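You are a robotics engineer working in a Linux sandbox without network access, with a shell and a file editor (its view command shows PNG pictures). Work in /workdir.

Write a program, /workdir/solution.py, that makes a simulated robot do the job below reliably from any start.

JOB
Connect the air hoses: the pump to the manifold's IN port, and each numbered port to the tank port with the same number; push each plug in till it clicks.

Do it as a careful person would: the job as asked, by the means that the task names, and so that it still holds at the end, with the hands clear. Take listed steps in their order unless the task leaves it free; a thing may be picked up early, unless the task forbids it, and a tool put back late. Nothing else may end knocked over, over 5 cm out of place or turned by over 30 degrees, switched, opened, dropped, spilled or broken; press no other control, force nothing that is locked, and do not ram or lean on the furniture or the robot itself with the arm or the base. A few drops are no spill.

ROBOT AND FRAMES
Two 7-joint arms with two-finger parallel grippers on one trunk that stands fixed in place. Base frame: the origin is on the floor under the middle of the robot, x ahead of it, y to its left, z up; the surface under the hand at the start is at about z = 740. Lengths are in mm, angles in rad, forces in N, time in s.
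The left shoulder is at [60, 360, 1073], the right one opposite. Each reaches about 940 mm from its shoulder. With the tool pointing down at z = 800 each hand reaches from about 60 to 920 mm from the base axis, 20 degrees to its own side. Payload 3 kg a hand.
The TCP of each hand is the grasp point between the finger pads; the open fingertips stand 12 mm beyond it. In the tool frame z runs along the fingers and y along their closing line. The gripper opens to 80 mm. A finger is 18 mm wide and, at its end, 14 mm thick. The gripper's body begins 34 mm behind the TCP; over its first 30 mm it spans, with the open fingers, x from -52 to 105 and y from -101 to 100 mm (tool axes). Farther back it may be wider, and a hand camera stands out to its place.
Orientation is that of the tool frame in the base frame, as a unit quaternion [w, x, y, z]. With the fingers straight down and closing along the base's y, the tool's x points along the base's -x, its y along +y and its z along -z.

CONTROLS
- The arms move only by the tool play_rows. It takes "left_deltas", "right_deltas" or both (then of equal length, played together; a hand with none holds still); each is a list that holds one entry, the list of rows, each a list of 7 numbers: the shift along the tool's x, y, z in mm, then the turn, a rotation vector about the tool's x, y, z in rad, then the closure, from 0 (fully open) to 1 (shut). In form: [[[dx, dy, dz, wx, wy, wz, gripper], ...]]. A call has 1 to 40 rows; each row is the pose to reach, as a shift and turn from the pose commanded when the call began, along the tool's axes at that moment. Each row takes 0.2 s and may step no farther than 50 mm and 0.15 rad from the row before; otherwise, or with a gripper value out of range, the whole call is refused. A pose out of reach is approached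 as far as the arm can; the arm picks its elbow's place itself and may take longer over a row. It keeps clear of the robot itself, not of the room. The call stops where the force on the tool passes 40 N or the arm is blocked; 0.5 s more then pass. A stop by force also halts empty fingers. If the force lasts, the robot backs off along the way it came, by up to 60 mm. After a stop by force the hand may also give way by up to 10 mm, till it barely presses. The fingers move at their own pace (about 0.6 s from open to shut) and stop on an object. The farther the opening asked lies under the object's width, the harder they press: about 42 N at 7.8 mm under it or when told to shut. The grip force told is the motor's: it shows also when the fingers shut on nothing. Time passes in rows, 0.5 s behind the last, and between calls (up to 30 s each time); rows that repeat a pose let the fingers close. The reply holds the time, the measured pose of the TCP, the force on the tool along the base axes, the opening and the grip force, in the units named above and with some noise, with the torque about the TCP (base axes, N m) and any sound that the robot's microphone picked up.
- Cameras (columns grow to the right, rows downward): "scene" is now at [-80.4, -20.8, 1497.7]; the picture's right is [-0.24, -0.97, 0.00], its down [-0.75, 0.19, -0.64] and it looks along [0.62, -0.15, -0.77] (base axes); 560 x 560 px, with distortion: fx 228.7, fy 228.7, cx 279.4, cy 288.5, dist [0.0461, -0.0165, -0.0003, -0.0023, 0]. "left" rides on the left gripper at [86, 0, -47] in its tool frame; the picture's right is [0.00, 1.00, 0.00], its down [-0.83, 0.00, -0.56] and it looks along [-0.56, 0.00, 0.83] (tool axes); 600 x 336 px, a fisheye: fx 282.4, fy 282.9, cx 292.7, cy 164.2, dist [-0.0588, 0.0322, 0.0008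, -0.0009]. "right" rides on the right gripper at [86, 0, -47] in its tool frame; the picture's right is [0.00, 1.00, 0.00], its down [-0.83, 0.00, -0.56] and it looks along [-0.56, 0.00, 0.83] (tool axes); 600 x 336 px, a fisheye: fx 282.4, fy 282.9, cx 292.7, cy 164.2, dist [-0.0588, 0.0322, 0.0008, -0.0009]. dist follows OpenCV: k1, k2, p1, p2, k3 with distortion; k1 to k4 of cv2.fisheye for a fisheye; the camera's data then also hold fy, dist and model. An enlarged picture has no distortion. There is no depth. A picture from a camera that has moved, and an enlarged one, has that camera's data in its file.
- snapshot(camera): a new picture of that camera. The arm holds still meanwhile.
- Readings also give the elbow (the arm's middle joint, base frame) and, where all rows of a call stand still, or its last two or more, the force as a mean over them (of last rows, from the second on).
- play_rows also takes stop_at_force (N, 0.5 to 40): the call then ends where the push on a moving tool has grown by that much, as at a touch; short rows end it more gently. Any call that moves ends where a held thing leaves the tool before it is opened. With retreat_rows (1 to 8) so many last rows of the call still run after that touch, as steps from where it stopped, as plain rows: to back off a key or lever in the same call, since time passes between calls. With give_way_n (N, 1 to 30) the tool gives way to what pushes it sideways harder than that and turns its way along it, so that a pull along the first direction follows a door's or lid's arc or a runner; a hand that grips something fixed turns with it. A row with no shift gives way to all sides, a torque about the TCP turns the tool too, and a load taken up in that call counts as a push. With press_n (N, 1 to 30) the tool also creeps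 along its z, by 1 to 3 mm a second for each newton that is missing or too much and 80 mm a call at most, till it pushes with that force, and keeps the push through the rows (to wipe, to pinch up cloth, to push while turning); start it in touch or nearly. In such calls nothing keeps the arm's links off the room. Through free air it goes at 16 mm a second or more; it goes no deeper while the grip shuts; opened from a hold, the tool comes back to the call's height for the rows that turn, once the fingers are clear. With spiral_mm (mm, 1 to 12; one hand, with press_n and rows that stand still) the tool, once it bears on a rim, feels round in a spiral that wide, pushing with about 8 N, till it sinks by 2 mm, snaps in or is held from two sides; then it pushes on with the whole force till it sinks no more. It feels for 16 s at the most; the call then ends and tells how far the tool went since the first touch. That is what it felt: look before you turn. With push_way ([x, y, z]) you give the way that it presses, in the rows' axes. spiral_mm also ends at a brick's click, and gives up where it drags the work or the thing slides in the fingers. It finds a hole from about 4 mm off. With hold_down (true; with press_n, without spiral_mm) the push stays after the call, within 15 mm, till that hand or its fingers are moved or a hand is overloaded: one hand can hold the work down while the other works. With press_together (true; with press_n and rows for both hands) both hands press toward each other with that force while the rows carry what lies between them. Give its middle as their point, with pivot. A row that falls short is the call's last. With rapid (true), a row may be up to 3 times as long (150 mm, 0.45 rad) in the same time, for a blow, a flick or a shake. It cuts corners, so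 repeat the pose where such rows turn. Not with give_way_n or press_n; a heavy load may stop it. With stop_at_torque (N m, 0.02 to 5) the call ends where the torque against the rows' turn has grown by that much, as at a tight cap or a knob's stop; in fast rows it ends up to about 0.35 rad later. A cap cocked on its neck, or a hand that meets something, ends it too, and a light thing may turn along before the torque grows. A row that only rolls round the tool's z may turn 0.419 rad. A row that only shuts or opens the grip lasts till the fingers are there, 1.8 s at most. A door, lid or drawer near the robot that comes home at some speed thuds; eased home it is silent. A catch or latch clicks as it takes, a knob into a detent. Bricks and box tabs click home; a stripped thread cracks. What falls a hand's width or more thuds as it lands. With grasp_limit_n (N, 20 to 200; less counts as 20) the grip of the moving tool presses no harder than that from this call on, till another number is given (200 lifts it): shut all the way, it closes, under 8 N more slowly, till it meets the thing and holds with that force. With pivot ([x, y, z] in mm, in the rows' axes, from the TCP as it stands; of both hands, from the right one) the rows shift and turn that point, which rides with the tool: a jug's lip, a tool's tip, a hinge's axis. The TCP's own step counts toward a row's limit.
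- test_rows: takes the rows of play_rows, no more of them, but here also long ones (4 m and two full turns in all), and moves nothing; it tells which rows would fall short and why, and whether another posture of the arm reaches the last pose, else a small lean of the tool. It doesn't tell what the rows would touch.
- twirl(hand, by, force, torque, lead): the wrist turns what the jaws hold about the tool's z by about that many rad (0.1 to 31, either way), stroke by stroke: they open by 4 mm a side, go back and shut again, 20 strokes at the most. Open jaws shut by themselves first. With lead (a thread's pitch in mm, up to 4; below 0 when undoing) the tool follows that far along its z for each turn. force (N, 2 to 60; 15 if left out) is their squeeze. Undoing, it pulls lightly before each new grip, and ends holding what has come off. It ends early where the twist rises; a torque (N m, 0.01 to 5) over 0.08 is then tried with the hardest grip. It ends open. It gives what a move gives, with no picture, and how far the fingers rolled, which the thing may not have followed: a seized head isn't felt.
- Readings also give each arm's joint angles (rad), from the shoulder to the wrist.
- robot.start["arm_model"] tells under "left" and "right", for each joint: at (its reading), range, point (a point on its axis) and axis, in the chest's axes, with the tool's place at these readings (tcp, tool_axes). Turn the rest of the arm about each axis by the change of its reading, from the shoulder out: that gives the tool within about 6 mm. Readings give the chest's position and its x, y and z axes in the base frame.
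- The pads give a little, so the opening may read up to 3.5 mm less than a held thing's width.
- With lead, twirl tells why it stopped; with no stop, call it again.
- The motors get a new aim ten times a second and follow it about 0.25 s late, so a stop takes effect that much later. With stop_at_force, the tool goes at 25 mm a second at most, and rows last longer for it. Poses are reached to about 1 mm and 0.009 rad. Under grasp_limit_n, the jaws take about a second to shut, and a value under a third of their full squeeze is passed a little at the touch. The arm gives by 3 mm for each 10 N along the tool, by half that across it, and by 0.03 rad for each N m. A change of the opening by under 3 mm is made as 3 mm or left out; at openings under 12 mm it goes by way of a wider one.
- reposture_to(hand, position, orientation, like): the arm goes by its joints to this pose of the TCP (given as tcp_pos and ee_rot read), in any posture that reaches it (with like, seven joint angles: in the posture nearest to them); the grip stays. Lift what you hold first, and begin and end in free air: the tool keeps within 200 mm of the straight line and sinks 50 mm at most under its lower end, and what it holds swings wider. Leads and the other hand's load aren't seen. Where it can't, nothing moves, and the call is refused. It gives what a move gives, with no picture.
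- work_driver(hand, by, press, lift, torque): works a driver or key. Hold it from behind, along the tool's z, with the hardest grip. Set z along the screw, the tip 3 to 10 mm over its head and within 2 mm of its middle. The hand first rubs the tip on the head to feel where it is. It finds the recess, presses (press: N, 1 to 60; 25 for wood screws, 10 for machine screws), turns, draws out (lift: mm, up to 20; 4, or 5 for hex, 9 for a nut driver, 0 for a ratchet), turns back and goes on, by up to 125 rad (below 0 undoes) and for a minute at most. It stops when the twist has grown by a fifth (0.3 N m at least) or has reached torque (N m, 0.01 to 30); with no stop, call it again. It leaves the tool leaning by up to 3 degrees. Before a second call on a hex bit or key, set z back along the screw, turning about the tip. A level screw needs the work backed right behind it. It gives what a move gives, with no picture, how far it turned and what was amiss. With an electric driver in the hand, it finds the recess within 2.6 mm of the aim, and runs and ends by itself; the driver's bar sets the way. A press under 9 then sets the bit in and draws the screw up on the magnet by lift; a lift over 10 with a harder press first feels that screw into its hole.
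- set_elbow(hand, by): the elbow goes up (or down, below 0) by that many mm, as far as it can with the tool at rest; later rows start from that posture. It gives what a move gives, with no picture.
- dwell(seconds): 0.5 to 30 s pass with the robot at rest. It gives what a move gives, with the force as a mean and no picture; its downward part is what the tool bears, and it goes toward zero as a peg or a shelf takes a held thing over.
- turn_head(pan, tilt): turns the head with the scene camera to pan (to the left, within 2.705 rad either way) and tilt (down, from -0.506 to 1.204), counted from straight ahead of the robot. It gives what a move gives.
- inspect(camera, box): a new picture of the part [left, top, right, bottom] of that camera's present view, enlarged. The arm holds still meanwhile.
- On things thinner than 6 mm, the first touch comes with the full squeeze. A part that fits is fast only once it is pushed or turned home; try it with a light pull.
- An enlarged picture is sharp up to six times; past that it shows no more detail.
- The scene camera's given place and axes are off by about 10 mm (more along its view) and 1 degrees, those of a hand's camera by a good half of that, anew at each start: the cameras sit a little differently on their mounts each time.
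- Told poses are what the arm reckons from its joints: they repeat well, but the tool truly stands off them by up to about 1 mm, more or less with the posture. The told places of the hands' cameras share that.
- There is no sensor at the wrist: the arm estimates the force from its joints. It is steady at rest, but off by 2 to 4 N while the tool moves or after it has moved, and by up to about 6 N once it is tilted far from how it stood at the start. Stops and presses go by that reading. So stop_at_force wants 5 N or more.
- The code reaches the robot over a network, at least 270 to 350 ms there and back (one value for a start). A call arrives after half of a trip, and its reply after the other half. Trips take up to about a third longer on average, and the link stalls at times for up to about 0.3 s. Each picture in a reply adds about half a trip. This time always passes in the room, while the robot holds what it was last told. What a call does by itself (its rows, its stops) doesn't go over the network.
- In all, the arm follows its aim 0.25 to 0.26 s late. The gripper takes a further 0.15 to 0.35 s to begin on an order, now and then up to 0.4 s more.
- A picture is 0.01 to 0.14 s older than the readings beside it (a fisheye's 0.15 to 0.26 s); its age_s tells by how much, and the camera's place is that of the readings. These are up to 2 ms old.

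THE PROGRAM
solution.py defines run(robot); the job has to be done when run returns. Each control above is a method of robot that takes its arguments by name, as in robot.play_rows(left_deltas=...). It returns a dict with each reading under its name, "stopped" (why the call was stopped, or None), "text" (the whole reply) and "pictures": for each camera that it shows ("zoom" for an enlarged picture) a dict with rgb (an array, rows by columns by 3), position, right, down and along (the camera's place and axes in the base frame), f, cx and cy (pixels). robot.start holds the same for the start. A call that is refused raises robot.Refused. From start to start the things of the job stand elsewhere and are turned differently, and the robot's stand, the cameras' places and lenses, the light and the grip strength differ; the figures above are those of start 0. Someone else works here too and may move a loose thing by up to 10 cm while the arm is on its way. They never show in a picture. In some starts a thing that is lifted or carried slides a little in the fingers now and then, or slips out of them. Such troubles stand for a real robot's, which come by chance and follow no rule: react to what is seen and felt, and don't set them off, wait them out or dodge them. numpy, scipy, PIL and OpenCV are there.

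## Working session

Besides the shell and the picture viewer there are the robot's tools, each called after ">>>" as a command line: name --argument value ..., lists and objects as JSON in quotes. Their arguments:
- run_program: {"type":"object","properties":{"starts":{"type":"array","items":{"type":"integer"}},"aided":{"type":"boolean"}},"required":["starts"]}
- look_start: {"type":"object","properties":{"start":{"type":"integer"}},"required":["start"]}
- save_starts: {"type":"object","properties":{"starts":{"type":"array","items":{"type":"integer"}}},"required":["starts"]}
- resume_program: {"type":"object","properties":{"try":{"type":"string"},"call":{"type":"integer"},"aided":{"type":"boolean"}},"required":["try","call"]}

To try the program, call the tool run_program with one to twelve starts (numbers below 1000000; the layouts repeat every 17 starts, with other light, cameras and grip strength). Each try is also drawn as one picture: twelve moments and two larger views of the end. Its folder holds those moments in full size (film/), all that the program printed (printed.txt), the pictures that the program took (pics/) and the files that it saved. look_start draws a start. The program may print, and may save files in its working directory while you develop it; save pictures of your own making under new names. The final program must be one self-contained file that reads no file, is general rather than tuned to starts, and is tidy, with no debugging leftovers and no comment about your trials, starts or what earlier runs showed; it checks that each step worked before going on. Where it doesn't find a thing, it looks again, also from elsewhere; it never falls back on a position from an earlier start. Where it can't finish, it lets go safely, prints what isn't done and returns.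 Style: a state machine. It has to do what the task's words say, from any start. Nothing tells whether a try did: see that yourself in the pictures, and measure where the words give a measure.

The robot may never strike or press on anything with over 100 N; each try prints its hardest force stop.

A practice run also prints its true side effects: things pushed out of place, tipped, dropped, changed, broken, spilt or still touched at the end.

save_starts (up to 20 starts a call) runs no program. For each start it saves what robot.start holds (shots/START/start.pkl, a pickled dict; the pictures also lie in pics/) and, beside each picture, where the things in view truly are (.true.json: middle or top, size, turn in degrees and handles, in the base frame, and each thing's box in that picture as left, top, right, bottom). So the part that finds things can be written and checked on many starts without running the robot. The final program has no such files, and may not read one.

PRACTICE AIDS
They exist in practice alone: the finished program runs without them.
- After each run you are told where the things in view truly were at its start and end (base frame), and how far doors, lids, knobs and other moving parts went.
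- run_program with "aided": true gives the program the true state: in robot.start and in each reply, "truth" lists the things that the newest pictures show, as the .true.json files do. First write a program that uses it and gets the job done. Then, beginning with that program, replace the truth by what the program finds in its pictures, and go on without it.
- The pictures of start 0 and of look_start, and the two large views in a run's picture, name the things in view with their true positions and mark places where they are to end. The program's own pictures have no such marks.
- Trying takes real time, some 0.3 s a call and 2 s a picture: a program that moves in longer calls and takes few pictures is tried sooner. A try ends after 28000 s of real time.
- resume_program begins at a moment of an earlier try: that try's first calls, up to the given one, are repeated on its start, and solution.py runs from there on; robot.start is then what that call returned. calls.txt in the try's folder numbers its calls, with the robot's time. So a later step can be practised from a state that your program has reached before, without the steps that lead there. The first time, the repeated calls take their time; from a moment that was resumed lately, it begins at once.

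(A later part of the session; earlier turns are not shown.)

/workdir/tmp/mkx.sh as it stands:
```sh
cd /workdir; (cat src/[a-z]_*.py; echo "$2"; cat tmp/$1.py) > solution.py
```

```bash
cd /workdir && cat src/e_job.py | head -400
```

```text
# ---------------------------------------------------------------- the job

REST = {'left': pose((450, 400, 1050), gap=26), 'right': pose((650, -200, 1050), gap=26)}
REST_JOINTS = {'left': (-0.09, -0.45, 0, 2.59, 0, 1, -0.09), 'right': (0.26, 0.21, 0, 1.85, 0, 1.08, 0.26)}
# The hand holds a plug level with its fingers tilted forward, so that it stays clear of the devices.
GRIP_TILT, GRIP_SPOT, GRIP_GAP, WIDE_GAP = 0.58, -10.5, 26., 60.
FINGER_DROP = 15.3
# The point on the plug's axis about which it pivots between the pads, along the plug and in the tool's axes.
PIVOT = -8.
HELD_PIVOT = axes(pose((0, 0, 0), 0, GRIP_TILT)).T @ (PIVOT - GRIP_SPOT, 0, BARREL - FINGER_DROP)
# The hand's tilt, and the pivot as seen from the hand, for a plug that is taken deep between the pads.
DEEP_TILT, DEEP_PIVOT = 0.66, np.array([3., 0., -3.])
SEATED = NOSE - SHOULDER
TWIST, LEAN_DROP = 0.11, 8.
PUSH_JOINTS = (0, 0.7, 0, 2.1, 0, 0, 0)
MOST_TROUBLES, MOST_STEPS = 25, 250


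def cube(centre, half):
    return centre + half * np.concatenate([np.eye(3), -np.eye(3)])


class Job:
    """A state machine: each state is a method that returns the next one."""

    def __init__(self, robot):
        self.robot, self.body = robot, Body(robot)
        self.room, self.links = None, []
        self.loose, self.hoses, self.fixed, self.top = [], [], None, None
        self.plug = self.port = self.entered = self.aside = None
        self.grip = self.nose = self.pivot = self.tilt = self.depth = self.lag = None
        self.carrying = False
        self.troubles = self.spreads = self.misses = 0
        self.tried_picks, self.tried_holds = [], []

    def run(self):
        state = self.find_devices
        for _ in range(MOST_STEPS):
            try:
                state = state()
            except Exception as trouble:
                print(f'{state.__name__}: {trouble}')
                self.troubles += 1
                state = self.recover
            if state is None:
                return
            if self.troubles > MOST_TROUBLES:
                break
        self.give_up()

    # ------------------------------------------------------------ moving and looking

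    def move(self, paths, **options):
        why = self.body.play(paths, **options)
        if why:
            raise Trouble(why)

    def way(self, start, goal):
        path = self.room.route(start, goal)
        if path is None:
            raise Trouble('the hand has no free way')
        return path

    def travel(self, goals, **options):
        """Takes the hands to their goals by ways that are clear."""
        body = self.body
        self.move({hand: self.way(body.aim[hand], goal) for hand, goal in goals.items()}, **options)
        for hand, goal in goals.items():
            if not body.arrived(hand):
                raised = changed(goal, z=max(goal[2], TRAVEL_HEIGHT + 60))
                self.move({hand: [changed(body.now[hand], z=raised[2], gap=goal[6])]})
                body.reposture(hand, raised, body.arms[hand].posture(raised, body.joints[hand])[0])
                self.move({hand: [goal]}, **options)
            if not body.arrived(hand):
                body.aim[hand] = changed(body.now[hand], gap=goal[6])
                raise Trouble(f'the {hand} hand fell short of its goal')

    def reaches(self, hand, goal):
        """Whether the hand has room at this goal and the arm gets there."""
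        path = self.room.clearance(goal) >= 4 and self.room.route(self.body.aim[hand], goal)
        if not path:
            return False
        states = self.body.steps({hand: path}, 200, 0.6)[:, 0]
        return 'fall short' not in self.robot.test_rows(**{hand + '_deltas': [self.body.rows(hand, states)]})['text']

    def settle(self, goal):
        """Brings the right hand's measured place close to the goal, and to rest."""
        for _ in range(3):
            miss = goal[:3] - self.body.now['right'][:3]
            self.move({'right': [changed(self.body.aim['right'], 0.8 * miss)] * 2})
            if norm(goal[:3] - self.body.now['right'][:3]) < 0.35:
                break

    def park(self):
        """Takes the hands and the elbows out of the scene camera's view."""
        goals = {hand: REST[hand] for hand in HANDS if norm(self.body.aim[hand][:6] - REST[hand][:6]) > 0.01}
        if goals and self.room:
            self.travel(goals)
        elif goals:
            self.move({hand: [goal] for hand, goal in goals.items()})
        for hand in HANDS:
            if abs(self.body.joints[hand] - REST_JOINTS[hand]).max() > 0.35:
                self.body.reposture(hand, REST[hand], REST_JOINTS[hand])

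    def scene_views(self, low, high):
        """Three enlarged pictures that cover this part of the table."""
        xs = np.clip([low[0], high[0]], 280, None)
        edges = np.linspace(low[1], high[1], 4)
        return [self.body.look('scene', [(x, y, TABLE + 10) for x in xs for y in (a, b)])
                for a, b in zip(edges, edges[1:])]

    def viewpoint(self, target, yaw, tilt, roll, distance):
        """The right hand's state with its camera on the target; it keeps farther off where it has no room."""
        place, turn = self.body.mount['right']
        state = pose((0, 0, 0), yaw, tilt, roll, GRIP_GAP)
        for distance in distance + np.arange(0, 200, 20):
            state[:3] = target - axes(state) @ (place + turn[:, 2] * distance)
            if self.room.clearance(state) > 18 and state[2] > TABLE + 50:
                break
        return state

    def look_from(self, target, yaw, tilt, roll, distance, size):
        state = self.viewpoint(target, yaw, tilt, roll, distance)
        self.travel({'right': state})
        self.move({'right': [state]})
        return self.body.look('right', cube(target, size))

    # ------------------------------------------------------------ finding the devices

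    def find_devices(self):
        self.park()
        self.robot.turn_head(pan=0.12 * (0, 1, -1)[self.troubles % 3], tilt=0.85)
        self.body.lens['scene'] = self.robot.snapshot(camera='scene')['pictures']['scene']
        self.body.mend = {camera: np.zeros(6) for camera in self.body.mend}
        wider = 100 * min(self.troubles, 2)
        low, high = (480 - wider, -700 - wider), (1000 + wider, 280 + wider)
        devices, links = recognise(find_rings(self.scene_views(low, high), low, high, 0.))
        self.room = Room(devices)
        self.calibrate_hand_camera(devices[0])
        self.calibrate_scene_camera(devices)
        self.room, self.links = Room(devices), links
        return self.survey

    def calibrate_hand_camera(self, manifold):
        """Looks at the manifold's rings from several sides; solves for the camera's mounting and their place."""
        def misfit(x):
            errors = [sight_error(view, x[:6], x[6:9] + port.offset * across(x[9]), sight * x[10], 0.3)
                      for view, port, sight in sightings]
            return np.r_[np.ravel(errors), x[:3] / 30, x[3:6] * 20, [x[8] - PORT_HEIGHT] * 20]

        view, window = self.look_from(manifold.centre, manifold.yaw, 0, 0, 290, 170), (90, 190, 0)
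        row = even_row(find_rings([view], manifold.centre - window, manifold.centre + window, manifold.yaw))
        manifold.settle([(port, ring.spot) for port, ring in zip(manifold.ports, row)], manifold.yaw)
        sightings = []
        for turn, tilt, roll, distance in ((0, 0.58, 0, 190), (0, 0, 0, 240), (0.7, 0.3, 0, 250),
                                           (0, 0.45, 0.6, 220), (0, 0.45, -0.6, 220), (-0.7, 0.3, 0, 250)):
            target = manifold.centre - 15 * heading(manifold.yaw)
            view = self.look_from(target, manifold.yaw + turn, tilt, roll, distance, 120)
            rings = rings_on_face(view, manifold.centre, manifold.yaw, 115, 25)
            pairs = [(port, ring) for port in manifold.ports for ring in rings if norm(ring - port.point) < 20]
            if pairs:
                sightings += [(view, port, (ring - view.place) @ view.axes) for port, ring in pairs]
                guess = np.r_[np.zeros(6), manifold.centre, manifold.yaw, 1]
                fit = least_squares(misfit, guess, loss='soft_l1', f_scale=0.3)
                self.body.mend['right'] = fit.x[:6]
                manifold.centre, manifold.yaw = np.r_[fit.x[6:8], PORT_HEIGHT], fit.x[9]
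        if len(sightings) < 20 or np.std(fit.fun) > 1:
            raise Trouble('the views of the manifold disagree')

    def calibrate_scene_camera(self, devices):
        """Mends the scene camera's mounting so that it sees the manifold where the hand found it."""
        def misfit(mend):
            errors = [sight_error(port.ring.view, mend, port.point, port.ring.sight, 0.02) for port in devices[0].ports]
            return np.r_[np.ravel(errors) / 0.3, mend[:3] / (10, 10, 25), mend[3:] / 0.017]

        fit = least_squares(misfit, np.zeros(6), x_scale=[1, 1, 1, 0.001, 0.001, 0.001])
        if norm(fit.fun) > 10:
            raise Trouble('the cameras disagree on the manifold\'s place')
        self.body.mend['scene'] = fit.x
        for device in devices[1:]:
            for port in device.ports:
                view = View(port.ring.view.data, fit.x)
                port.ring = Ring(view, view.place + view.axes @ port.ring.sight, port.ring.yaw)
            device.settle([(port, port.ring.spot) for port in device.ports], device.ports[0].ring.yaw)

    # ------------------------------------------------------------ taking stock

    def survey(self):
        """Looks at the whole work and picks the next step."""
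        room = self.room
        self.park()
        corners = room.point([[-110], [470]], [room.span[0] - 110, room.span[1] + 70], TABLE).reshape(-1, 3)
        low, high = corners.min(0), corners.max(0)
        views = self.scene_views(low, high)
        if not room.mat_edge:
            room.find_mat(views[1])
        rings = find_rings(views, (high[0] - 250, low[1]), high, room.yaw)
        empty = []
        for device in room.devices:
            for port, ring in device.find_again(rings):
                port.clicked = False
                empty.append(port)
                rings.remove(ring)
        undone = [link for link in self.links if not all(port.clicked for port in link)]
        if not undone:
            print('all five hoses are connected, and each plug has clicked')
            return None
        closely = self.misses % 2
        if closely:
            sides = np.linspace(room.span[0] + 120, room.span[1] - 100, 3)
            views = [self.look_from(room.point(220, side, TABLE), room.yaw, -0.3, 0, 420, 260) for side in sides]
        begun = [link for link in undone if any(port.clicked for port in link)]
        link = (begun or undone)[0]
        anchor = next((port for port in link if port.clicked), None)
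        expected = 2 * len(undone) - len(begun)
        self.top = TopView(views, low, high, room.ground)
        self.sort_hoses(anchor, expected)
        self.port = next(port for port in link if not port.clicked)
        if self.port is self.entered and self.port not in empty and len(self.loose) < expected:
            return self.take_at_port
        self.plug = self.fixed.other if anchor else self.hoses[0][0] if self.hoses else None
        self.misses = self.misses + 1 if closely or not self.plug else 0
        if self.plug:
            return self.spread if self.crowded() else self.pick
        if closely or self.misses < 3 or not (anchor or self.loose):
            raise Trouble('the next plug is not in sight')
        self.plug, self.misses = (self.fixed or self.loose[0]).hidden_other(), 0
        return self.swing_out

    def sort_hoses(self, anchor, expected):
        """Pairs the loose plugs into hoses, rearmost first, and finds the one whose other end is in `anchor`."""
        room, top = self.room, self.top
        tails = {port: port.along(TAIL - SHOULDER) for device in room.devices for port in device.ports if port.clicked}
        shadows = {port: top.shadows(tail) for port, tail in tails.items()}
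        plugs = top.plugs(lambda spot: room.front(np.r_[spot, 0]) > 0
                          and all(norm(spot - shadow[:, :2]).min() > 15 for shadow in shadows.values()))
        self.loose = plugs = plugs[:expected]
        ends, self.fixed = [plug.tail for plug in plugs], None
        if anchor:
            ends.append(shadows[anchor][top.best_view(tails[anchor])])
            self.fixed = Plug(anchor.along(-SHOULDER), anchor.device.yaw)
            self.fixed.course = top.trace(ends[-1], self.fixed.yaw + np.pi, ends[:-1])[0]
        score = np.zeros((len(ends), len(ends)))
        for i, plug in enumerate(plugs):
            plug.course, j = top.trace(plug.tail, plug.yaw + np.pi, ends)
            if j not in (None, i):
                score[i, j] += 1 if abs(4 * len(plug.course) - HOSE_LENGTH) < 60 else 0.3
        for hose in self.hoses:
            moved = np.array([[norm(plug.centre - old.centre) for plug in plugs] for old in hose])
            if plugs and moved.min(1).max() < 15:
                score[tuple(moved.argmin(1))] += 1.5
        score += score.T
        free, pairs = set(range(len(ends))), []
        for i, j in sorted(np.argwhere(score >= 1).tolist(), key=lambda pair: -score[tuple(pair)]):
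            if i != j and {i, j} <= free:
                free -= {i, j}
                pairs.append((min(i, j), max(i, j)))
        if len(free) == 2 and len(plugs) == expected:
            pairs.append(sorted(free))
        for i, j in pairs:
            other = plugs[j] if j < len(plugs) else self.fixed
            plugs[i].other, other.other = other, plugs[i]
        self.hoses = [sorted((plugs[i], plugs[j]), key=lambda plug: room.side(plug.centre))
                      for i, j in pairs if j < len(plugs)]
        self.hoses.sort(key=lambda hose: room.front(hose[0].centre + hose[1].centre - room.origin))

    # ------------------------------------------------------------ making room

    def crowded(self):
        """The frontmost hose that has yet to be drawn out to its lane, with that lane."""
        if any(port.clicked for link in self.links for port in link) or self.spreads > 8:
            return None
        lanes = self.room.mat_edge + np.array([-88, -28, 50, 105, 160])
        for hose, lane in list(zip(self.hoses, lanes))[::-1]:
            if min(self.room.front(plug.centre) for plug in hose) < lane - 22:
                return hose, lane
        return None

    def top_grips(self, hand, point, yaw, gap=GRIP_GAP):
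        """The grips from straight above, across something that runs along `yaw`, for which there is room."""
        yaws = self.room.yaw + wrap(yaw + np.array([0, np.pi]) - self.room.yaw)
        yaws = sorted(yaws, key=lambda yaw: -np.sin(yaw) * (point[1] - 90 if hand == 'left' else 1))
        return (grip for grip in (pose(point, yaw, gap=gap) for yaw in yaws) if self.reaches(hand, grip))

    def spread(self):
        """Lays a hose in its lane, or rakes it forward where the hands have no room to take it."""
        room = self.room
        hose, lane = self.crowded()
        self.spreads += 1
        plugs = dict(zip(('right', 'left'), hose))
        grips = {hand: next(self.top_grips(hand, plug.handle, plug.yaw), None) for hand, plug in plugs.items()}
        if any(grip is None for grip in grips.values()):
            self.rake({hand: plug.course[min(20, len(plug.course) - 1)] for hand, plug in plugs.items()}, lane)
            return self.survey
        goals, shift = {}, (room.span[0] + 45 - room.side(grips['right'])) * (lane > room.mat_edge)
        for hand, plug in plugs.items():
            turn = wrap(room.yaw + (np.pi / 2 if hand == 'left' else -np.pi / 2) - plug.yaw)
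            goals[hand] = pose(room.point(lane, room.side(grips[hand]) + shift, 0), grips[hand][3] + turn)
        self.take(grips, 2 * BARREL)
        self.lay(grips, goals)
        return self.survey

    def take(self, grips, width):
        """Takes plugs, or a hose, from above."""
        self.travel({hand: changed(grip, 20 * UP) for hand, grip in grips.items()})
        self.body.play({hand: [grip] for hand, grip in grips.items()}, step=5, stop_at_force=15)
        self.move({hand: [changed(self.body.aim[hand], gap=0)] for hand in grips})
        for hand in grips:
            self.check_hold(hand, width)

    def lay(self, grips, goals):
        """Lays down at the goals what was taken with these grips."""
        body, room = self.body, self.room
        downs = {hand: changed(goal, z=grips[hand][2] + room.ground(goal) - room.ground(grips[hand]) + 1.5, gap=0)
                 for hand, goal in goals.items()}
        self.move({hand: self.way(body.aim[hand], changed(down, 10 * UP)) for hand, down in downs.items()}, step=30)
        body.play({hand: [down] for hand, down in downs.items()}, step=4, stop_at_force=12)
        self.move({hand: self.letting_go(body.aim[hand]) for hand in grips}, step=30)

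    @staticmethod
    def letting_go(down):
        """States that lay a thing down and open so wide that it cannot stay wedged between the fingers."""
        return [down] + [changed(down, rise * UP, gap=gap)
                         for rise, gap in ((0, GRIP_GAP), (14, GRIP_GAP), (14, WIDE_GAP), (60, WIDE_GAP))]

    def rake(self, spots, lane):
        """Sets open fingers behind a hose that lies close to the devices, and draws it forward."""
        room, starts, paths = self.room, {}, {}
        for hand, spot in spots.items():
            spot = np.r_[spot[:2], 0]
            start = pose(room.point(room.front(spot) - 17, room.side(spot), TABLE + 21.5), room.yaw, 0.48, gap=80)
            while room.clearance(start) < 3 and room.front(start) < room.front(spot) - 6:
                start = changed(start, -room.forward)
            end = changed(start, room.forward * (room.front(start) - lane + 7))
            starts[hand] = start
            paths[hand] = [end, changed(end, 4 * room.forward), changed(end, 4 * room.forward + 40 * UP)]
        self.travel({hand: changed(start, 15 * UP) for hand, start in starts.items()})
        self.move({hand: [start] for hand, start in starts.items()}, step=4, stop_at_force=15)
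        self.move(paths, step=12)

    def fingers_fit(self, top, point, yaw, plug, width=2 * BARREL, spare=0):
        """Whether the fingers come down on bare ground on both sides of a grip on this plug or its hose."""
        beside = np.arange(width / 2 + 1.5, 29 + spare)
        along, side = np.meshgrid(np.arange(-9., 10), np.r_[-beside, beside])
        spots = point[:3] + along[..., None] * heading(yaw) + side[..., None] * across(yaw)
        others = [other.centre + s * heading(other.yaw) for other in self.loose
                  if norm(other.centre - plug.centre) > 11 for s in (-14, 0, 14)]
        clear_of_plugs = all(norm((spots - other)[..., :2]).min() > BARREL for other in others)
        return clear_of_plugs and np.sum(top.at(spots) > 0.5) < 12

    def bare_spot(self, plug, least_front=0):
        """A way for the plug to lie in which it can be picked up, with its hose neither taut nor much bent."""
        room, layer = self.room, self.top.elbow_room(plug, self.loose)
        front, side, yaw = (values.ravel() for values in np.meshgrid(
            np.arange(70., 430, 10), np.arange(room.span[0], room.span[1], 15), room.yaw + np.linspace(-2.2, 2.2, 17)))
        spots, ways = room.point(front, side, TABLE), np.stack([np.cos(yaw), np.sin(yaw), 0 * yaw], -1)
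        spare = np.min([self.top.at(spots + along * ways, layer) - needed
                        for along, needed in ((15, 12), (-10, 34), (-55, 10), (-85, 20), (-115, 20))]
                       + [abs(front - room.mat_edge) - 28], 0)
        reach = (spots - 60 * ways - plug.other.tail) * (1, 1, 0)
        bend = np.arccos(np.clip(np.sum(reach * ways, 1) / norm(reach), -1, 1))
        shift = norm(spots - plug.centre)
        taut, slack = np.maximum([norm(reach) - 0.76 * HOSE_LENGTH, 0.55 * HOSE_LENGTH - norm(reach)], 0)
        cost = shift / 5 + 1000 * (shift < 40) + 10 * np.maximum(12 - spare, 0) + 100 * bend**2 + 20 * taut + slack
        cost += np.maximum(least_front - front, 0) / 2
        goals = (Plug(spots[k], yaw[k]) for k in np.argsort(cost)[:600])
        for goal in islice((goal for goal in goals if room.clearance(self.plug_grip(goal)) > 20), 0, 60, 4):
            if self.reaches('right', self.plug_grip(goal)):
                return goal
        raise Trouble('there is no room to lay the plug down')

    def untried(self, point):
        return all(norm(point - earlier) > 8 for earlier in self.tried_holds)

    def free_plug(self):
        """Takes a plug that cannot be picked up where it lies from above, and lays it in the open."""
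        plug = self.plug
        if self.untried(plug.handle) and self.fingers_fit(self.top, plug.handle, plug.yaw, plug):
            goal = self.bare_spot(plug)
            for hand in ('right', 'left'):
                for grip in self.top_grips(hand, plug.handle, plug.yaw):
                    down = pose(goal.centre + 20 * UP, grip[3] + wrap(goal.yaw - plug.yaw), gap=GRIP_GAP)
                    if self.reaches(hand, down):
                        self.tried_holds.append(plug.handle)
                        self.take({hand: grip}, 2 * BARREL)
                        self.lay({hand: grip}, {hand: down})
                        return self.survey
        return self.swing_out

    def hose_holds(self, plug):
        """Where the plug's hose can be taken: the point, its heading, the length up to the plug and the room to spare.

        The hose is followed only part of the way from either end, so that it is not mistaken for another.
        Spots close to the devices come last, as the hose may be off the ground there.
        """
        room, near, far = self.room, plug.course, plug.other.course
        whole = HOSE_LENGTH + norm(far[0] - plug.other.tail[:2])
        spots = [(near[i], near[i - 2] - near[i + 2], 4 * i) for i in range(5, min(len(near) - 2, 30), 3) if plug.fit]
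```

```bash
cd /workdir && sed -n 400,670p src/e_job.py; cat tmp/faults.py; cat src/z_debug.py | head -80
```

```text
        spots = [(near[i], near[i - 2] - near[i + 2], 4 * i) for i in range(5, min(len(near) - 2, 30), 3) if plug.fit]
        spots += [(far[i], far[i + 2] - far[i - 2], whole - 4 * i)
                  for i in range(len(far) - 3, 0, -2) if 130 < whole - 4 * i < 290]
        for least_front, spare, (spot, way, length) in product((120, 0), (12, 0), spots):
            point, yaw = np.r_[spot, room.ground(np.r_[spot, 0]) + 13], bearing(way)
            if room.front(point) > least_front and self.untried(point):
                if self.fingers_fit(self.top, point, yaw, plug, 2 * HOSE_RADIUS, spare):
                    yield point, yaw, length, spare

    def swing_out(self):
        """Lifts a plug by its hose till it hangs free, and swings it out into the open."""
        plug = self.plug
        end = plug.other.tail
        outward = bearing(self.bare_spot(plug, 300).centre - end)
        for point, yaw, length, spare in self.hose_holds(plug):
            height = TABLE + min(70 + 0.8 * length, 210)
            leash = np.sqrt((0.88 * (HOSE_LENGTH - length))**2 - (height - PORT_HEIGHT)**2)
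            for hand in ('right', 'left'):
                for grip in self.top_grips(hand, point, yaw, GRIP_GAP + 2 * spare):
                    lifted = pose(end + min(leash, norm(point - end)) * heading(bearing(point - end)), grip[3], gap=0)
                    swung = pose(end + leash * heading(outward), grip[3] + wrap(outward - yaw), gap=0)
                    lifted[2] = swung[2] = height
                    down = changed(swung, -0.4 * max(length - 150, 0) * heading(outward), z=TABLE + 20)
                    if all(self.reaches(hand, state) for state in (lifted, swung, down)):
                        self.tried_holds.append(point)
                        self.take({hand: grip}, 2 * HOSE_RADIUS)
                        path = self.way(self.body.aim[hand], lifted) + self.way(lifted, swung)
                        snagged = self.body.play({hand: path}, step=20, stop_at_force=10)
                        self.lay({hand: grip}, {hand: grip if snagged else down})
                        return self.survey
        self.tried_holds = []
        raise Trouble('neither the plug nor its hose can be gripped')

    def holds(self, hand, width=2 * BARREL):
        return width - 3.5 < self.body.now[hand][6] < width + 1

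    def check_hold(self, hand='right', width=2 * BARREL):
        if not self.holds(hand, width):
            raise Trouble(f'the {hand} hand has lost its hold')

    # ------------------------------------------------------------ picking a plug up

    def plug_grip(self, plug):
        yaw = self.room.yaw + 1.1 + wrap(plug.yaw - self.room.yaw - 1.1)
        point = plug.centre + GRIP_SPOT * heading(yaw)
        return pose((*point[:2], self.room.ground(point) + FINGER_DROP + 1.5), yaw, GRIP_TILT, gap=GRIP_GAP)

    def look_closely(self, plug):
        """The plug as the right hand's camera sees it, and the ground round it."""
        yaw = self.plug_grip(plug)[3]
        for tilt in (-0.3, 0, 0.25):
            if self.reaches('right', self.viewpoint(plug.centre, yaw, tilt, 0, 150)):
                break
        view = self.look_from(plug.centre, yaw, tilt, 0, 150, 60)
        top = TopView([view], plug.centre - 80, plug.centre + 80, self.room.ground)
        near = [seen for seen in top.plugs() if norm(seen.centre - plug.centre) < 15]
        if not near:
            raise Trouble('the plug is not where it was')
        return near[0], top

    def pick(self):
        room, body = self.room, self.body
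        failures = sum(norm(self.plug.centre - tried) < 12 for tried in self.tried_picks)
        self.tried_picks.append(self.plug.centre)
        if failures % 3 == 2 or not self.reaches('right', self.plug_grip(self.plug)):
            return self.free_plug
        plug, top = self.look_closely(self.plug)
        self.grip = grip = self.plug_grip(plug)
        if not self.fingers_fit(top, grip, grip[3], plug):
            return self.free_plug
        self.travel({'right': changed(grip, 10 * UP)})
        self.settle(changed(grip, 10 * UP))
        if not body.play({'right': [changed(body.aim['right'], -17 * UP)]}, step=1.5, stop_at_force=5):
            raise Trouble('the fingers met no ground')
        ground = body.now['right'][2] - FINGER_DROP
        if ground > room.ground(plug.centre) + 2.5:
            self.move({'right': [changed(grip, 40 * UP)]})
            return self.free_plug
        self.move({'right': [changed(body.aim['right'], z=body.now['right'][2] - 0.3, gap=0)] * 3})
        self.check_hold()
        now = body.now['right']
        nose = np.r_[plug.centre[:2], ground + BARREL] + NOSE * heading(plug.yaw)
        self.carrying, self.nose, self.tilt = True, (nose - now[:3]) @ axes(now) * (1, 0, 1), GRIP_TILT
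        self.move({'right': [changed(now, 25 * UP - 15 * heading(now[3]), gap=0)]}, step=15)
        return self.sight_port

    def measure_hold(self):
        """Sees where the plug sits between the fingers."""
        now = self.body.now['right']
        way = heading(now[3])
        guess = now[:3] + axes(now) @ self.nose + (WAIST - NOSE) * way
        shift = find_barrel(self.body.look('right', cube(guess, 10)), guess, way) - guess
        shift += way * (np.clip(shift @ way, -3, 3) / 2 - shift @ way)
        self.nose = self.nose + shift @ axes(now)

    def level_plug(self):
        """Sees whether the plug has tipped between the fingers, and tilts the hand to make up for it."""
        now = self.body.now['right']
        way = heading(now[3])
        guess = now[:3] + axes(now) @ self.nose + (TAIL - NOSE) * way
        tail, pitch = find_pitch(self.body.look('right', cube(guess, 10)), guess, way)
        line = np.cos(pitch) * way + np.sin(pitch) * UP
        self.nose, self.pivot = ((tail + (spot - TAIL) * line - now[:3]) @ axes(now) for spot in (NOSE, PIVOT))
        self.tilt = GRIP_TILT - min(pitch, 0.03 if self.port.device.is_tank else 0.17)
        if pitch - (GRIP_TILT - self.tilt) > 0.07:
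            raise Trouble('the plug has tipped in the fingers')

    # ------------------------------------------------------------ pushing it in

    def nose_at(self, point, roll=0.):
        """The hand's state with the plug's nose at this point, in line with the port."""
        state = pose(point, self.port.device.yaw, self.tilt, roll, gap=0)
        return changed(state, -axes(state) @ self.nose)

    def in_port(self, depth, tilt, roll=0.):
        """The hand's state with the plug lying level and this deep in the port."""
        state = pose(self.port.along(depth - NOSE + PIVOT) + self.lag, self.port.device.yaw, tilt, roll, gap=0)
        return changed(state, -axes(state) @ self.pivot)

    def sight_port(self):
        """Brings the plug before the port, in a posture that twists well, and looks past its hose at the port."""
        port, body = self.port, self.body
        other = next(p for link in self.links if port in link for p in link if p is not port)
        self.aside = np.sign(self.room.side(other.point) - self.room.side(port.point)) * across(port.device.yaw)
        stands = [self.nose_at(port.along(-15) + side * self.aside + 22 * UP) for side in (50, 72, 25, 0)]
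        before = changed(stands[0], -75 * heading(port.device.yaw) + 15 * UP)
        self.travel({'right': changed(before, tilt=0.1)}, step=30)
        body.reposture('right', before, body.arms['right'].posture(before, PUSH_JOINTS)[0])
        for stand in stands:
            self.move({'right': [stand] * 2}, step=30)
            self.check_hold()
            rings = rings_on_face(body.look('right', cube(port.point, 25)), port.point, port.device.yaw, 20, 20)
            if rings:
                port.device.centre = port.device.centre + rings[0] - port.point
                self.measure_hold()
                return self.line_up
        raise Trouble('the port is not in sight')

    def line_up(self):
        """Levels the plug before the device's dark face, and sets its nose into the port."""
        port, body = self.port, self.body
        beside = port.along(-14) + 13 * self.aside
        self.move({'right': [self.nose_at(beside + 22 * UP), self.nose_at(beside - 2 * UP)]}, step=20)
        self.level_plug()
        self.move({'right': [self.nose_at(port.along(-8))]})
        self.settle(self.nose_at(port.along(-3)))
        self.lag = body.aim['right'][:3] - self.nose_at(port.along(-3))[:3] + 0.5 * UP
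        self.depth, self.entered, body.heard = 4., port, ''
        self.move({'right': [self.nose_at(port.along(self.depth) + self.lag)]}, step=1.5)
        return self.regrip

    def take_at_port(self):
        """Takes hold again of a plug that has stayed in its port without clicking."""
        self.pivot, self.tilt, self.lag = HELD_PIVOT, GRIP_TILT, np.zeros(3)
        grip = changed(self.in_port(5, GRIP_TILT), gap=GRIP_GAP)
        above = changed(grip, 40 * UP - 30 * heading(grip[3]))
        self.travel({'right': changed(above, -60 * heading(grip[3]), tilt=0.1)})
        self.body.reposture('right', above, self.body.arms['right'].posture(above, PUSH_JOINTS)[0])
        self.move({'right': [changed(grip, 20 * UP), grip]}, step=5, stop_at_force=12)
        self.settle(grip)
        self.entered, self.body.heard = None, ''
        self.move({'right': [changed(self.body.aim['right'], gap=0)]})
        self.check_hold()
        self.carrying, self.depth = True, 5.
        return self.regrip

    def regrip(self):
        """At a tank where the wrist is stretched, rests the plug in its port and takes it deeper between the pads."""
        port, body = self.port, self.body
        if not port.device.is_tank or body.joints['right'][5] > 0.05:
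            return self.push
        for depth in (6, 7.3):
            self.twist_to(depth, self.tilt)
        self.check_hold()
        now = changed(body.now['right'], gap=0)
        self.depth = (now[:3] + axes(now) @ self.pivot - port.point) @ heading(port.device.yaw) + NOSE - PIVOT
        self.carrying, self.tilt, self.lag = False, DEEP_TILT, np.zeros(3)
        self.pivot = DEEP_PIVOT @ axes(pose((0, 0, 0), 0, DEEP_TILT)) + (0, self.pivot[1], 0)
        grip = changed(self.in_port(self.depth, DEEP_TILT), gap=GRIP_GAP)
        self.move({'right': [now, changed(now, gap=GRIP_GAP)]})
        self.move({'right': [grip] * 2}, step=5)
        self.settle(grip)
        self.lag = body.aim['right'][:3] - grip[:3]
        self.move({'right': [changed(body.aim['right'], gap=0)]})
        self.check_hold()
        self.carrying = True
        return self.push

    def twist_to(self, depth, tilt):
        """Feeds the plug to this depth while twisting it to and fro, which takes the force out of the push."""
        steps = np.linspace((self.depth, self.tilt, 0), (depth, tilt, 4 * np.pi), 17)[1:]
        self.lag[2] += LEAN_DROP * (tilt - self.tilt)
        self.depth, self.tilt = depth, tilt
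        self.move({'right': [self.in_port(*step, TWIST * np.sin(phase)) for *step, phase in steps]})
        now = self.body.now['right']
        sunk = self.port.point[2] - 0.2 - (now[:3] + axes(now) @ self.pivot)[2]
        self.lag[2] = np.clip(self.lag[2] + 0.7 * sunk, -4, 3)

    def lean(self, depth):
        """The hand's tilt at this depth: coming upright round the level plug, it presses the device to the mat."""
        device = self.port.device
        if device.is_tank:
            return min(self.tilt, max(GRIP_TILT - 0.03, self.tilt - 0.015 * (depth > 8.5)))
        tilt = min(self.tilt, np.interp(depth, (6, 10, 23), (GRIP_TILT, 0.34, 0.22)))
        while tilt < GRIP_TILT and self.room.clearance(self.in_port(depth - 2, tilt), beside=device) < 0:
            tilt += 0.01
        return tilt

    def push(self):
        """Pushes the plug on till it clicks, slowly, so that the device stays where it is."""
        while 'snap' not in self.body.heard:
            self.check_hold()
            if self.depth > SEATED + 14:
                raise Trouble('the plug did not click')
            depth = self.depth + np.interp(self.depth, (4, 6, 14), (2, 1.3, 0.8))
            self.twist_to(depth, self.lean(depth))
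        self.port.clicked, self.tried_picks, self.misses = True, [], 0
        return self.release

    def release(self):
        now = changed(self.body.now['right'], gap=0)
        self.carrying, self.depth = False, None
        away = changed(now, 45 * UP - 15 * heading(now[3]), gap=GRIP_GAP)
        self.move({'right': [now, changed(now, gap=GRIP_GAP), away]}, step=20)
        return self.survey

    # ------------------------------------------------------------ when a step fails

    def put_back(self):
        """Draws the held plug away from the devices and lays it down where it was taken."""
        while self.depth is not None and self.depth > -3:
            self.twist_to(self.depth - 3, self.tilt)
        now, grip = changed(self.body.now['right'], gap=0), changed(self.grip, tilt=self.tilt, gap=0)
        self.move({'right': [now, changed(now, -heading(now[3]) * max(0, 70 - self.room.front(now)))]}, step=4)
        self.travel({'right': changed(grip, 12 * UP)}, step=30)
        self.body.play({'right': [changed(grip, UP)]}, step=3, stop_at_force=8)

    def let_go(self):
        body = self.body
        try:
            if self.carrying and self.holds('right'):
                self.put_back()
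        finally:
            self.carrying, self.depth = False, None
        for hand in HANDS:
            if body.now[hand][2] < TRAVEL_HEIGHT + 100:
                body.play({hand: self.letting_go(changed(body.now[hand], gap=body.aim[hand][6]))}, step=20)

    def recover(self):
        self.let_go()
        return self.survey if self.links else self.find_devices

    def give_up(self):
        try:
            self.let_go()
            self.park()
        except Exception as trouble:
            print(f'the hands could not be parked: {trouble}')
        if not self.links:
            print('not done: the devices were not found, and no hose is connected')
        for a, b in self.links:
            if not (a.clicked and b.clicked):
                print(f'not done: the hose between the {a.device.name} and the {b.device.name}')


def run(robot):
    Job(robot).run()
MOST_TROUBLES = 18
class Faulty(Dbg):
    fired = ()
    def due(self, n):
        done = sum(p.clicked for l in self.links for p in l)
        if done in n and done not in self.fired:
            self.fired += (done,); self.say('   FAULT', done); return True
    def drop(self):
        a = self.body.aim['right']; self.body.play({'right': [changed(a, gap=70)] * 3}); self.body.play({'right': [changed(a, 30 * UP, gap=70), changed(a, 30 * UP, gap=0)]})
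        raise Trouble('injected drop')
    def travel(self, goals, **o):
        super().travel(goals, **o)
        if self.nose is not None and self.holds('right') and self.due(DROP_BEFORE): self.drop()
    def measure_hold(self):
        if self.due(DROP_STAND): self.drop()
        return super().measure_hold()
    def twist_to(self, depth, tilt):
        super().twist_to(depth, tilt)
        if depth > 8 and self.due(LOSE):
            a = self.body.aim['right']; self.body.play({'right': [changed(a, gap=26)] * 2 + [changed(a, 30 * UP, gap=26), changed(a, 30 * UP, gap=0)]})
            raise Trouble('injected loss')
def run(robot):
    global DROP_STAND
    if isinstance(DROP_STAND, list): DROP_STAND = DROP_STAND[int(abs(robot.start['pictures']['scene']['position'][0]) * 10 + 0.5) % len(DROP_STAND)]
    Faulty(robot).run()


# ======================================================== debugging only
import pickle
np.set_printoptions(precision=1, suppress=True, linewidth=250)
MOST_TROUBLES = 10
class Dbg(Job):
    def __init__(self, robot):
        self.f = open('log.txt', 'w'); self.truth = None; self.calls = 0; self.t = 0; self.F = np.zeros(3)
        for name in ('inspect','play_rows','reposture_to','test_rows','snapshot','turn_head'):
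            setattr(robot, name, self.count(getattr(robot, name)))
        super().__init__(robot)
        for name in ('survey','spread','pick','sight_port','push','release','free_plug','recover','find_devices','line_up','take_at_port','regrip','swing_out'):
            if hasattr(self, name): setattr(self, name, self.wrap(name, getattr(self, name)))
    def count(self, fn):
        def g(**k):
            self.calls += 1
            if self.calls > 1200: raise KeyboardInterrupt('too many calls')
            r = fn(**k); self.t = r.get('t', self.t); self.F = np.array(r.get('right_wrist_force', self.F)); self.truth = r.get('truth', self.truth)
            if r.get('stopped') and 'stop_at_force' not in k: self.say('   STOP', self.calls, r['stopped'][:150])
            if 'like' in k and not self.carrying: self.say('   repost', self.calls, k['hand'])
            h = [l for l in r['text'].splitlines() if l.startswith('heard') and 'snap' not in l]
            if h: self.say('   HEARD', self.calls, h)
            return r
        return g
    def say(self, *a):
        print(*[np.round(x, 2) if isinstance(x, (float, np.floating)) else x for x in a], file=self.f, flush=True)
    def calibrate_hand_camera(self, m):
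        super().calibrate_hand_camera(m); self.say('cal', self.body.mend['right'][:3], np.degrees(self.body.mend['right'][3:]))
    def wrap(self, name, fn):
        def g():
            self.say('>>', name, self.calls, self.t, *([self.port.device.name, self.port.offset] if name == 'push' else []))
            if name == 'push': self.dev0 = self.dev()
            try: r = fn()
            except Exception as e:
                self.say('!!', repr(e), self.body.now['right'], self.F, self.body.joints['right']); raise
            if name == 'survey':
                f = lambda p: p and (int(self.room.front(p.centre)), int(self.room.side(p.centre)), int(np.degrees(p.yaw)))
                self.say('hoses', len(self.loose), [[f(p) for p in h] for h in self.hoses], 'mate', f(self.fixed and self.fixed.other))
            return r
        g.__name__ = name
        return g
    def true_plug(self):
        now = self.body.now['right']
        return [t for t in self.truth or [] if t['name'] == 'hose plug' and norm(np.array(t['centre']) - now[:3]) < 30]
    def measure_hold(self):
        old = self.nose; super().measure_hold(); now = self.body.now['right']; t = self.true_plug()
        self.say('   hold', axes(now) @ (self.nose - old), 'nose', axes(now) @ self.nose, now[6], *(['true-model', np.array(t[0]['centre']) - (now[:3] + axes(now) @ self.nose - 20 * heading(now[3])), t[0]['tilt']] if t else []), self.body.joints['right'])
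    def level_plug(self):
        try: super().level_plug()
        finally:
            now = self.body.now['right']; t = self.true_plug(); p = GRIP_TILT - self.tilt
            self.say('   pitch', np.degrees(p), *(['true', t[0]['tilt'] - 90, np.array(t[0]['centre']) - (now[:3] + axes(now) @ self.nose - 20 * (heading(now[3]) + p * UP))] if t else []))
    def fs(self, grips): return {h: (int(self.room.front(g)), int(self.room.side(g)), int(g[2]), int(np.degrees(g[3])), int(g[6])) for h, g in grips.items()}
    def take(self, grips, width):
        if len(grips) == 1: self.say('   take', width, self.fs(grips))
        super().take(grips, width)
    def lay(self, grips, goals):
        if len(grips) == 1:
            self.say('   lay', self.fs({h: self.body.now[h] for h in grips}), self.fs(goals))
            self.body.look('scene', cube(self.body.now[next(iter(grips))][:3] - 60 * UP, 260))
        super().lay(grips, goals)
    def dev(self):
        return [t['centre'][:2] + [t['yaw']] for t in self.truth or [] if 'hose' not in t['name'] and 'mat' not in t['name'] and norm(np.array(t['centre'][:2]) - self.port.device.centre[:2]) < 75]
    def twist_to(self, depth, tilt):
        super().twist_to(depth, tilt)
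        b = self.body; now = b.now['right']
        self.say('     ', depth, tilt, self.lag[2], now[:3] + axes(now) @ self.pivot + 28 * heading(now[3]) - self.port.point, self.F, self.dev(), [t['tilt'] for t in self.true_plug()], b.joints['right'][4:6], b.heard)
def run(robot):
    Dbg(robot).run()
```

```bash
cd /workdir && bash tmp/mkx.sh faults "DROP_BEFORE=(); DROP_STAND=[(0,2,5,7,9),(1,3,4,6,8)]; LOSE=()" && python3 -m pyflakes solution.py | head; wc -l solution.py; ls runs | tail -3
```

```text
1509 solution.py
056_start40
056_start43
056_start44
python3.13: No module named pyflakes
```

>>> run_program --starts '[39,43,36,44]' --aided true

```text
start 39: the program ran to its end; ended at 1656 s after 843 calls; force stops 0; side effects: none; picture: runs/059_start39/film.png
truly, at the start (base frame, mm): green air hose middle [678.0, -127.0, 748.0]; hose plug middle [682.0, 142.0, 751.0], turned -165.0 degrees; hose plug middle [674.0, -396.0, 752.0], turned -33.0 degrees; green air hose middle [638.0, -226.0, 748.0]; hose plug middle [642.0, 43.0, 751.0], turned -165.0 degrees; hose plug middle [634.0, -496.0, 752.0], turned -33.0 degrees; green air hose middle [602.0, -126.0, 748.0]; hose plug middle [606.0, 143.0, 751.0], turned -165.0 degrees; hose plug middle [598.0, -395.0, 751.0], turned -10.0 degrees; green air hose middle [562.0, -225.0, 748.0]; hose plug middle [566.0, 44.0, 751.0], turned -157.0 degrees; hose plug middle [559.0, -495.0, 751.0], turned -10.0 degrees; green air hose middle [526.0, -125.0, 748.0]; hose plug middle [530.0, 144.0, 751.0], turned -156.0 degrees; hose plug middle [522.0, -394.0, 751.0], turned -10.0 degrees; green and red twin tank middle [776.0, 97.0, 822.0], turned -91.0 degrees
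truly, at the end (base frame, mm): green air hose middle [634.0, -65.0, 763.0]; hose plug middle [725.0, 138.0, 787.0], turned -83.0 degrees; hose plug middle [725.0, -267.0, 786.0], turned -108.0 degrees; green air hose middle [595.0, -359.0, 763.0]; hose plug middle [725.0, -225.0, 786.0], turned -77.0 degrees; hose plug middle [719.0, -486.0, 786.0], turned 166.0 degrees; green air hose middle [595.0, -65.0, 763.0]; hose plug middle [724.0, 55.0, 786.0], turned 77.0 degrees; hose plug middle [726.0, -180.0, 786.0], turned 97.0 degrees; green air hose middle [588.0, -356.0, 765.0]; hose plug middle [724.0, -312.0, 786.0], turned -84.0 degrees; hose plug middle [727.0, -403.0, 787.0], turned 123.0 degrees; green air hose middle [588.0, -97.0, 766.0]; hose plug middle [723.0, -44.0, 787.0], turned 91.0 degrees; hose plug middle [727.0, -137.0, 787.0], turned 96.0 degrees; air manifold middle [773.0, -225.0, 776.0], turned -91.0 degrees
find_devices: 9 ports are in sight, not ten
sight_port: injected drop
sight_port: injected drop
sight_port: injected drop
sight_port: the port is not in sight
sight_port: injected drop
regrip: the right hand has lost its hold
regrip: the right hand has lost its hold
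regrip: the right hand has lost its hold
sight_port: injected drop
all five hoses are connected, and each plug has clicked

start 43: the program ran to its end; ended at 1228 s after 620 calls; force stops 0; side effects: none; picture: runs/059_start43/film.png
truly, at the start (base frame, mm): green air hose middle [733.0, -138.0, 748.0]; hose plug middle [730.0, 131.0, 751.0], turned -164.0 degrees; hose plug middle [736.0, -407.0, 752.0], turned -32.0 degrees; green air hose middle [696.0, -238.0, 748.0]; hose plug middle [694.0, 31.0, 751.0], turned -163.0 degrees; hose plug middle [699.0, -508.0, 752.0], turned -32.0 degrees; green air hose middle [657.0, -139.0, 748.0]; hose plug middle [654.0, 130.0, 751.0], turned -163.0 degrees; hose plug middle [660.0, -408.0, 751.0], turned -8.0 degrees; green air hose middle [620.0, -239.0, 748.0]; hose plug middle [618.0, 30.0, 751.0], turned -156.0 degrees; hose plug middle [623.0, -508.0, 751.0], turned -9.0 degrees; green air hose middle [581.0, -140.0, 748.0]; hose plug middle [578.0, 130.0, 751.0], turned -154.0 degrees; hose plug middle [584.0, -409.0, 751.0], turned -9.0 degrees; green and red twin tank middle [826.0, 88.0, 822.0], turned -89.0 degrees
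truly, at the end (base frame, mm): green air hose middle [689.0, -76.0, 762.0]; hose plug middle [775.0, 129.0, 787.0], turned 85.0 degrees; hose plug middle [782.0, -278.0, 786.0], turned 98.0 degrees; green air hose middle [656.0, -373.0, 763.0]; hose plug middle [782.0, -235.0, 786.0], turned 82.0 degrees; hose plug middle [781.0, -505.0, 786.0], turned 101.0 degrees; green air hose middle [650.0, -79.0, 763.0]; hose plug middle [776.0, 46.0, 786.0], turned 88.0 degrees; hose plug middle [782.0, -191.0, 786.0], turned 93.0 degrees; green air hose middle [645.0, -380.0, 764.0]; hose plug middle [782.0, -322.0, 786.0], turned -78.0 degrees; hose plug middle [780.0, -422.0, 787.0], turned 100.0 degrees; green air hose middle [643.0, -106.0, 767.0]; hose plug middle [778.0, -55.0, 787.0], turned 94.0 degrees; hose plug middle [782.0, -148.0, 787.0], turned 96.0 degrees; grey rubber mat middle [726.0, -188.0, 742.0], turned -89.0 degrees
sight_port: injected drop
sight_port: injected drop
sight_port: injected drop
sight_port: injected drop
sight_port: injected drop
all five hoses are connected, and each plug has clicked

start 36: the program ran to its end; ended at 1584 s after 1011 calls; force stops 0; side effects: none; picture: runs/059_start36/film.png
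truly, at the start (base frame, mm): green air hose middle [727.0, -130.0, 748.0]; hose plug middle [727.0, 139.0, 751.0], turned -101.0 degrees; hose plug middle [727.0, -399.0, 751.0], turned -6.0 degrees; green air hose middle [689.0, -230.0, 748.0]; hose plug middle [689.0, 39.0, 751.0], turned -95.0 degrees; hose plug middle [689.0, -499.0, 751.0], turned -5.0 degrees; green air hose middle [651.0, -130.0, 748.0]; hose plug middle [651.0, 139.0, 751.0], turned -129.0 degrees; hose plug middle [651.0, -399.0, 751.0], turned -4.0 degrees; green air hose middle [613.0, -230.0, 748.0]; hose plug middle [613.0, 39.0, 751.0], turned -30.0 degrees; hose plug middle [613.0, -499.0, 751.0], turned -5.0 degrees; green air hose middle [575.0, -130.0, 748.0]; hose plug middle [575.0, 139.0, 751.0], turned -30.0 degrees; hose plug middle [575.0, -399.0, 751.0], turned -5.0 degrees; blue and yellow twin tank middle [822.0, -455.0, 822.0], turned -90.0 degrees
truly, at the end (base frame, mm): green air hose middle [684.0, -69.0, 763.0]; hose plug middle [771.0, 136.0, 787.0], turned -79.0 degrees; hose plug middle [773.0, -271.0, 787.0], turned 93.0 degrees; green air hose middle [632.0, -336.0, 764.0]; hose plug middle [774.0, -228.0, 786.0], turned 78.0 degrees; hose plug middle [751.0, -468.0, 786.0], turned 89.0 degrees; green air hose middle [643.0, -68.0, 763.0]; hose plug middle [771.0, 53.0, 786.0], turned 43.0 degrees; hose plug middle [774.0, -184.0, 786.0], turned 103.0 degrees; green air hose middle [637.0, -330.0, 770.0]; hose plug middle [774.0, -315.0, 787.0], turned 86.0 degrees; hose plug middle [773.0, -387.0, 786.0], turned -166.0 degrees; green air hose middle [636.0, -106.0, 765.0]; hose plug middle [769.0, -48.0, 786.0], turned 86.0 degrees; hose plug middle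 [774.0, -141.0, 787.0], turned 99.0 degrees; grey rubber mat middle [719.0, -180.0, 742.0], turned -90.0 degrees
sight_port: injected drop
sight_port: injected drop
sight_port: injected drop
line_up: the plug has tipped in the fingers
line_up: the plug has tipped in the fingers
sight_port: injected drop
sight_port: injected drop
all five hoses are connected, and each plug has clicked

start 44: the program ran to its end; ended at 1528 s after 771 calls; force stops 1, the hardest at 40 N; side effects: none; picture: runs/059_start44/film.png
truly, at the start (base frame, mm): green air hose middle [735.0, -242.0, 748.0]; hose plug middle [736.0, 28.0, 751.0], turned -164.0 degrees; hose plug middle [734.0, -511.0, 752.0], turned -33.0 degrees; green air hose middle [696.0, -341.0, 748.0]; hose plug middle [697.0, -72.0, 751.0], turned -164.0 degrees; hose plug middle [695.0, -611.0, 752.0], turned -33.0 degrees; green air hose middle [659.0, -241.0, 748.0]; hose plug middle [660.0, 28.0, 751.0], turned -164.0 degrees; hose plug middle [658.0, -511.0, 751.0], turned -9.0 degrees; green air hose middle [620.0, -341.0, 748.0]; hose plug middle [621.0, -72.0, 751.0], turned -157.0 degrees; hose plug middle [619.0, -610.0, 751.0], turned -10.0 degrees; green air hose middle [583.0, -241.0, 748.0]; hose plug middle [584.0, 28.0, 751.0], turned -155.0 degrees; hose plug middle [582.0, -510.0, 751.0], turned -10.0 degrees; green and red twin tank middle [831.0, -17.0, 822.0], turned -90.0 degrees
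truly, at the end (base frame, mm): green air hose middle [692.0, -182.0, 763.0]; hose plug middle [779.0, 23.0, 787.0], turned 11.0 degrees; hose plug middle [783.0, -382.0, 787.0], turned 95.0 degrees; green air hose middle [655.0, -473.0, 763.0]; hose plug middle [783.0, -339.0, 786.0], turned -80.0 degrees; hose plug middle [778.0, -609.0, 786.0], turned -157.0 degrees; green air hose middle [653.0, -172.0, 763.0]; hose plug middle [781.0, -60.0, 786.0], turned 85.0 degrees; hose plug middle [784.0, -294.0, 786.0], turned 102.0 degrees; green air hose middle [648.0, -472.0, 767.0]; hose plug middle [782.0, -426.0, 787.0], turned 85.0 degrees; hose plug middle [777.0, -526.0, 786.0], turned 110.0 degrees; green air hose middle [645.0, -217.0, 765.0]; hose plug middle [779.0, -160.0, 787.0], turned 90.0 degrees; hose plug middle [785.0, -251.0, 787.0], turned 100.0 degrees; grey rubber mat middle [727.0, -291.0, 742.0], turned -90.0 degrees
sight_port: injected drop
sight_port: injected drop
sight_port: injected drop
sight_port: injected drop
swing_out: stopped in row 1 (right hand): the force on the tool passed its limit at 40 N (the readings are from after the stop); the commanded pose is now the measured one
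swing_out: the right hand has lost its hold
swing_out: the right hand has lost its hold
swing_out: the right hand has lost its hold
sight_port: injected drop
all five hoses are connected, and each plug has clicked
```

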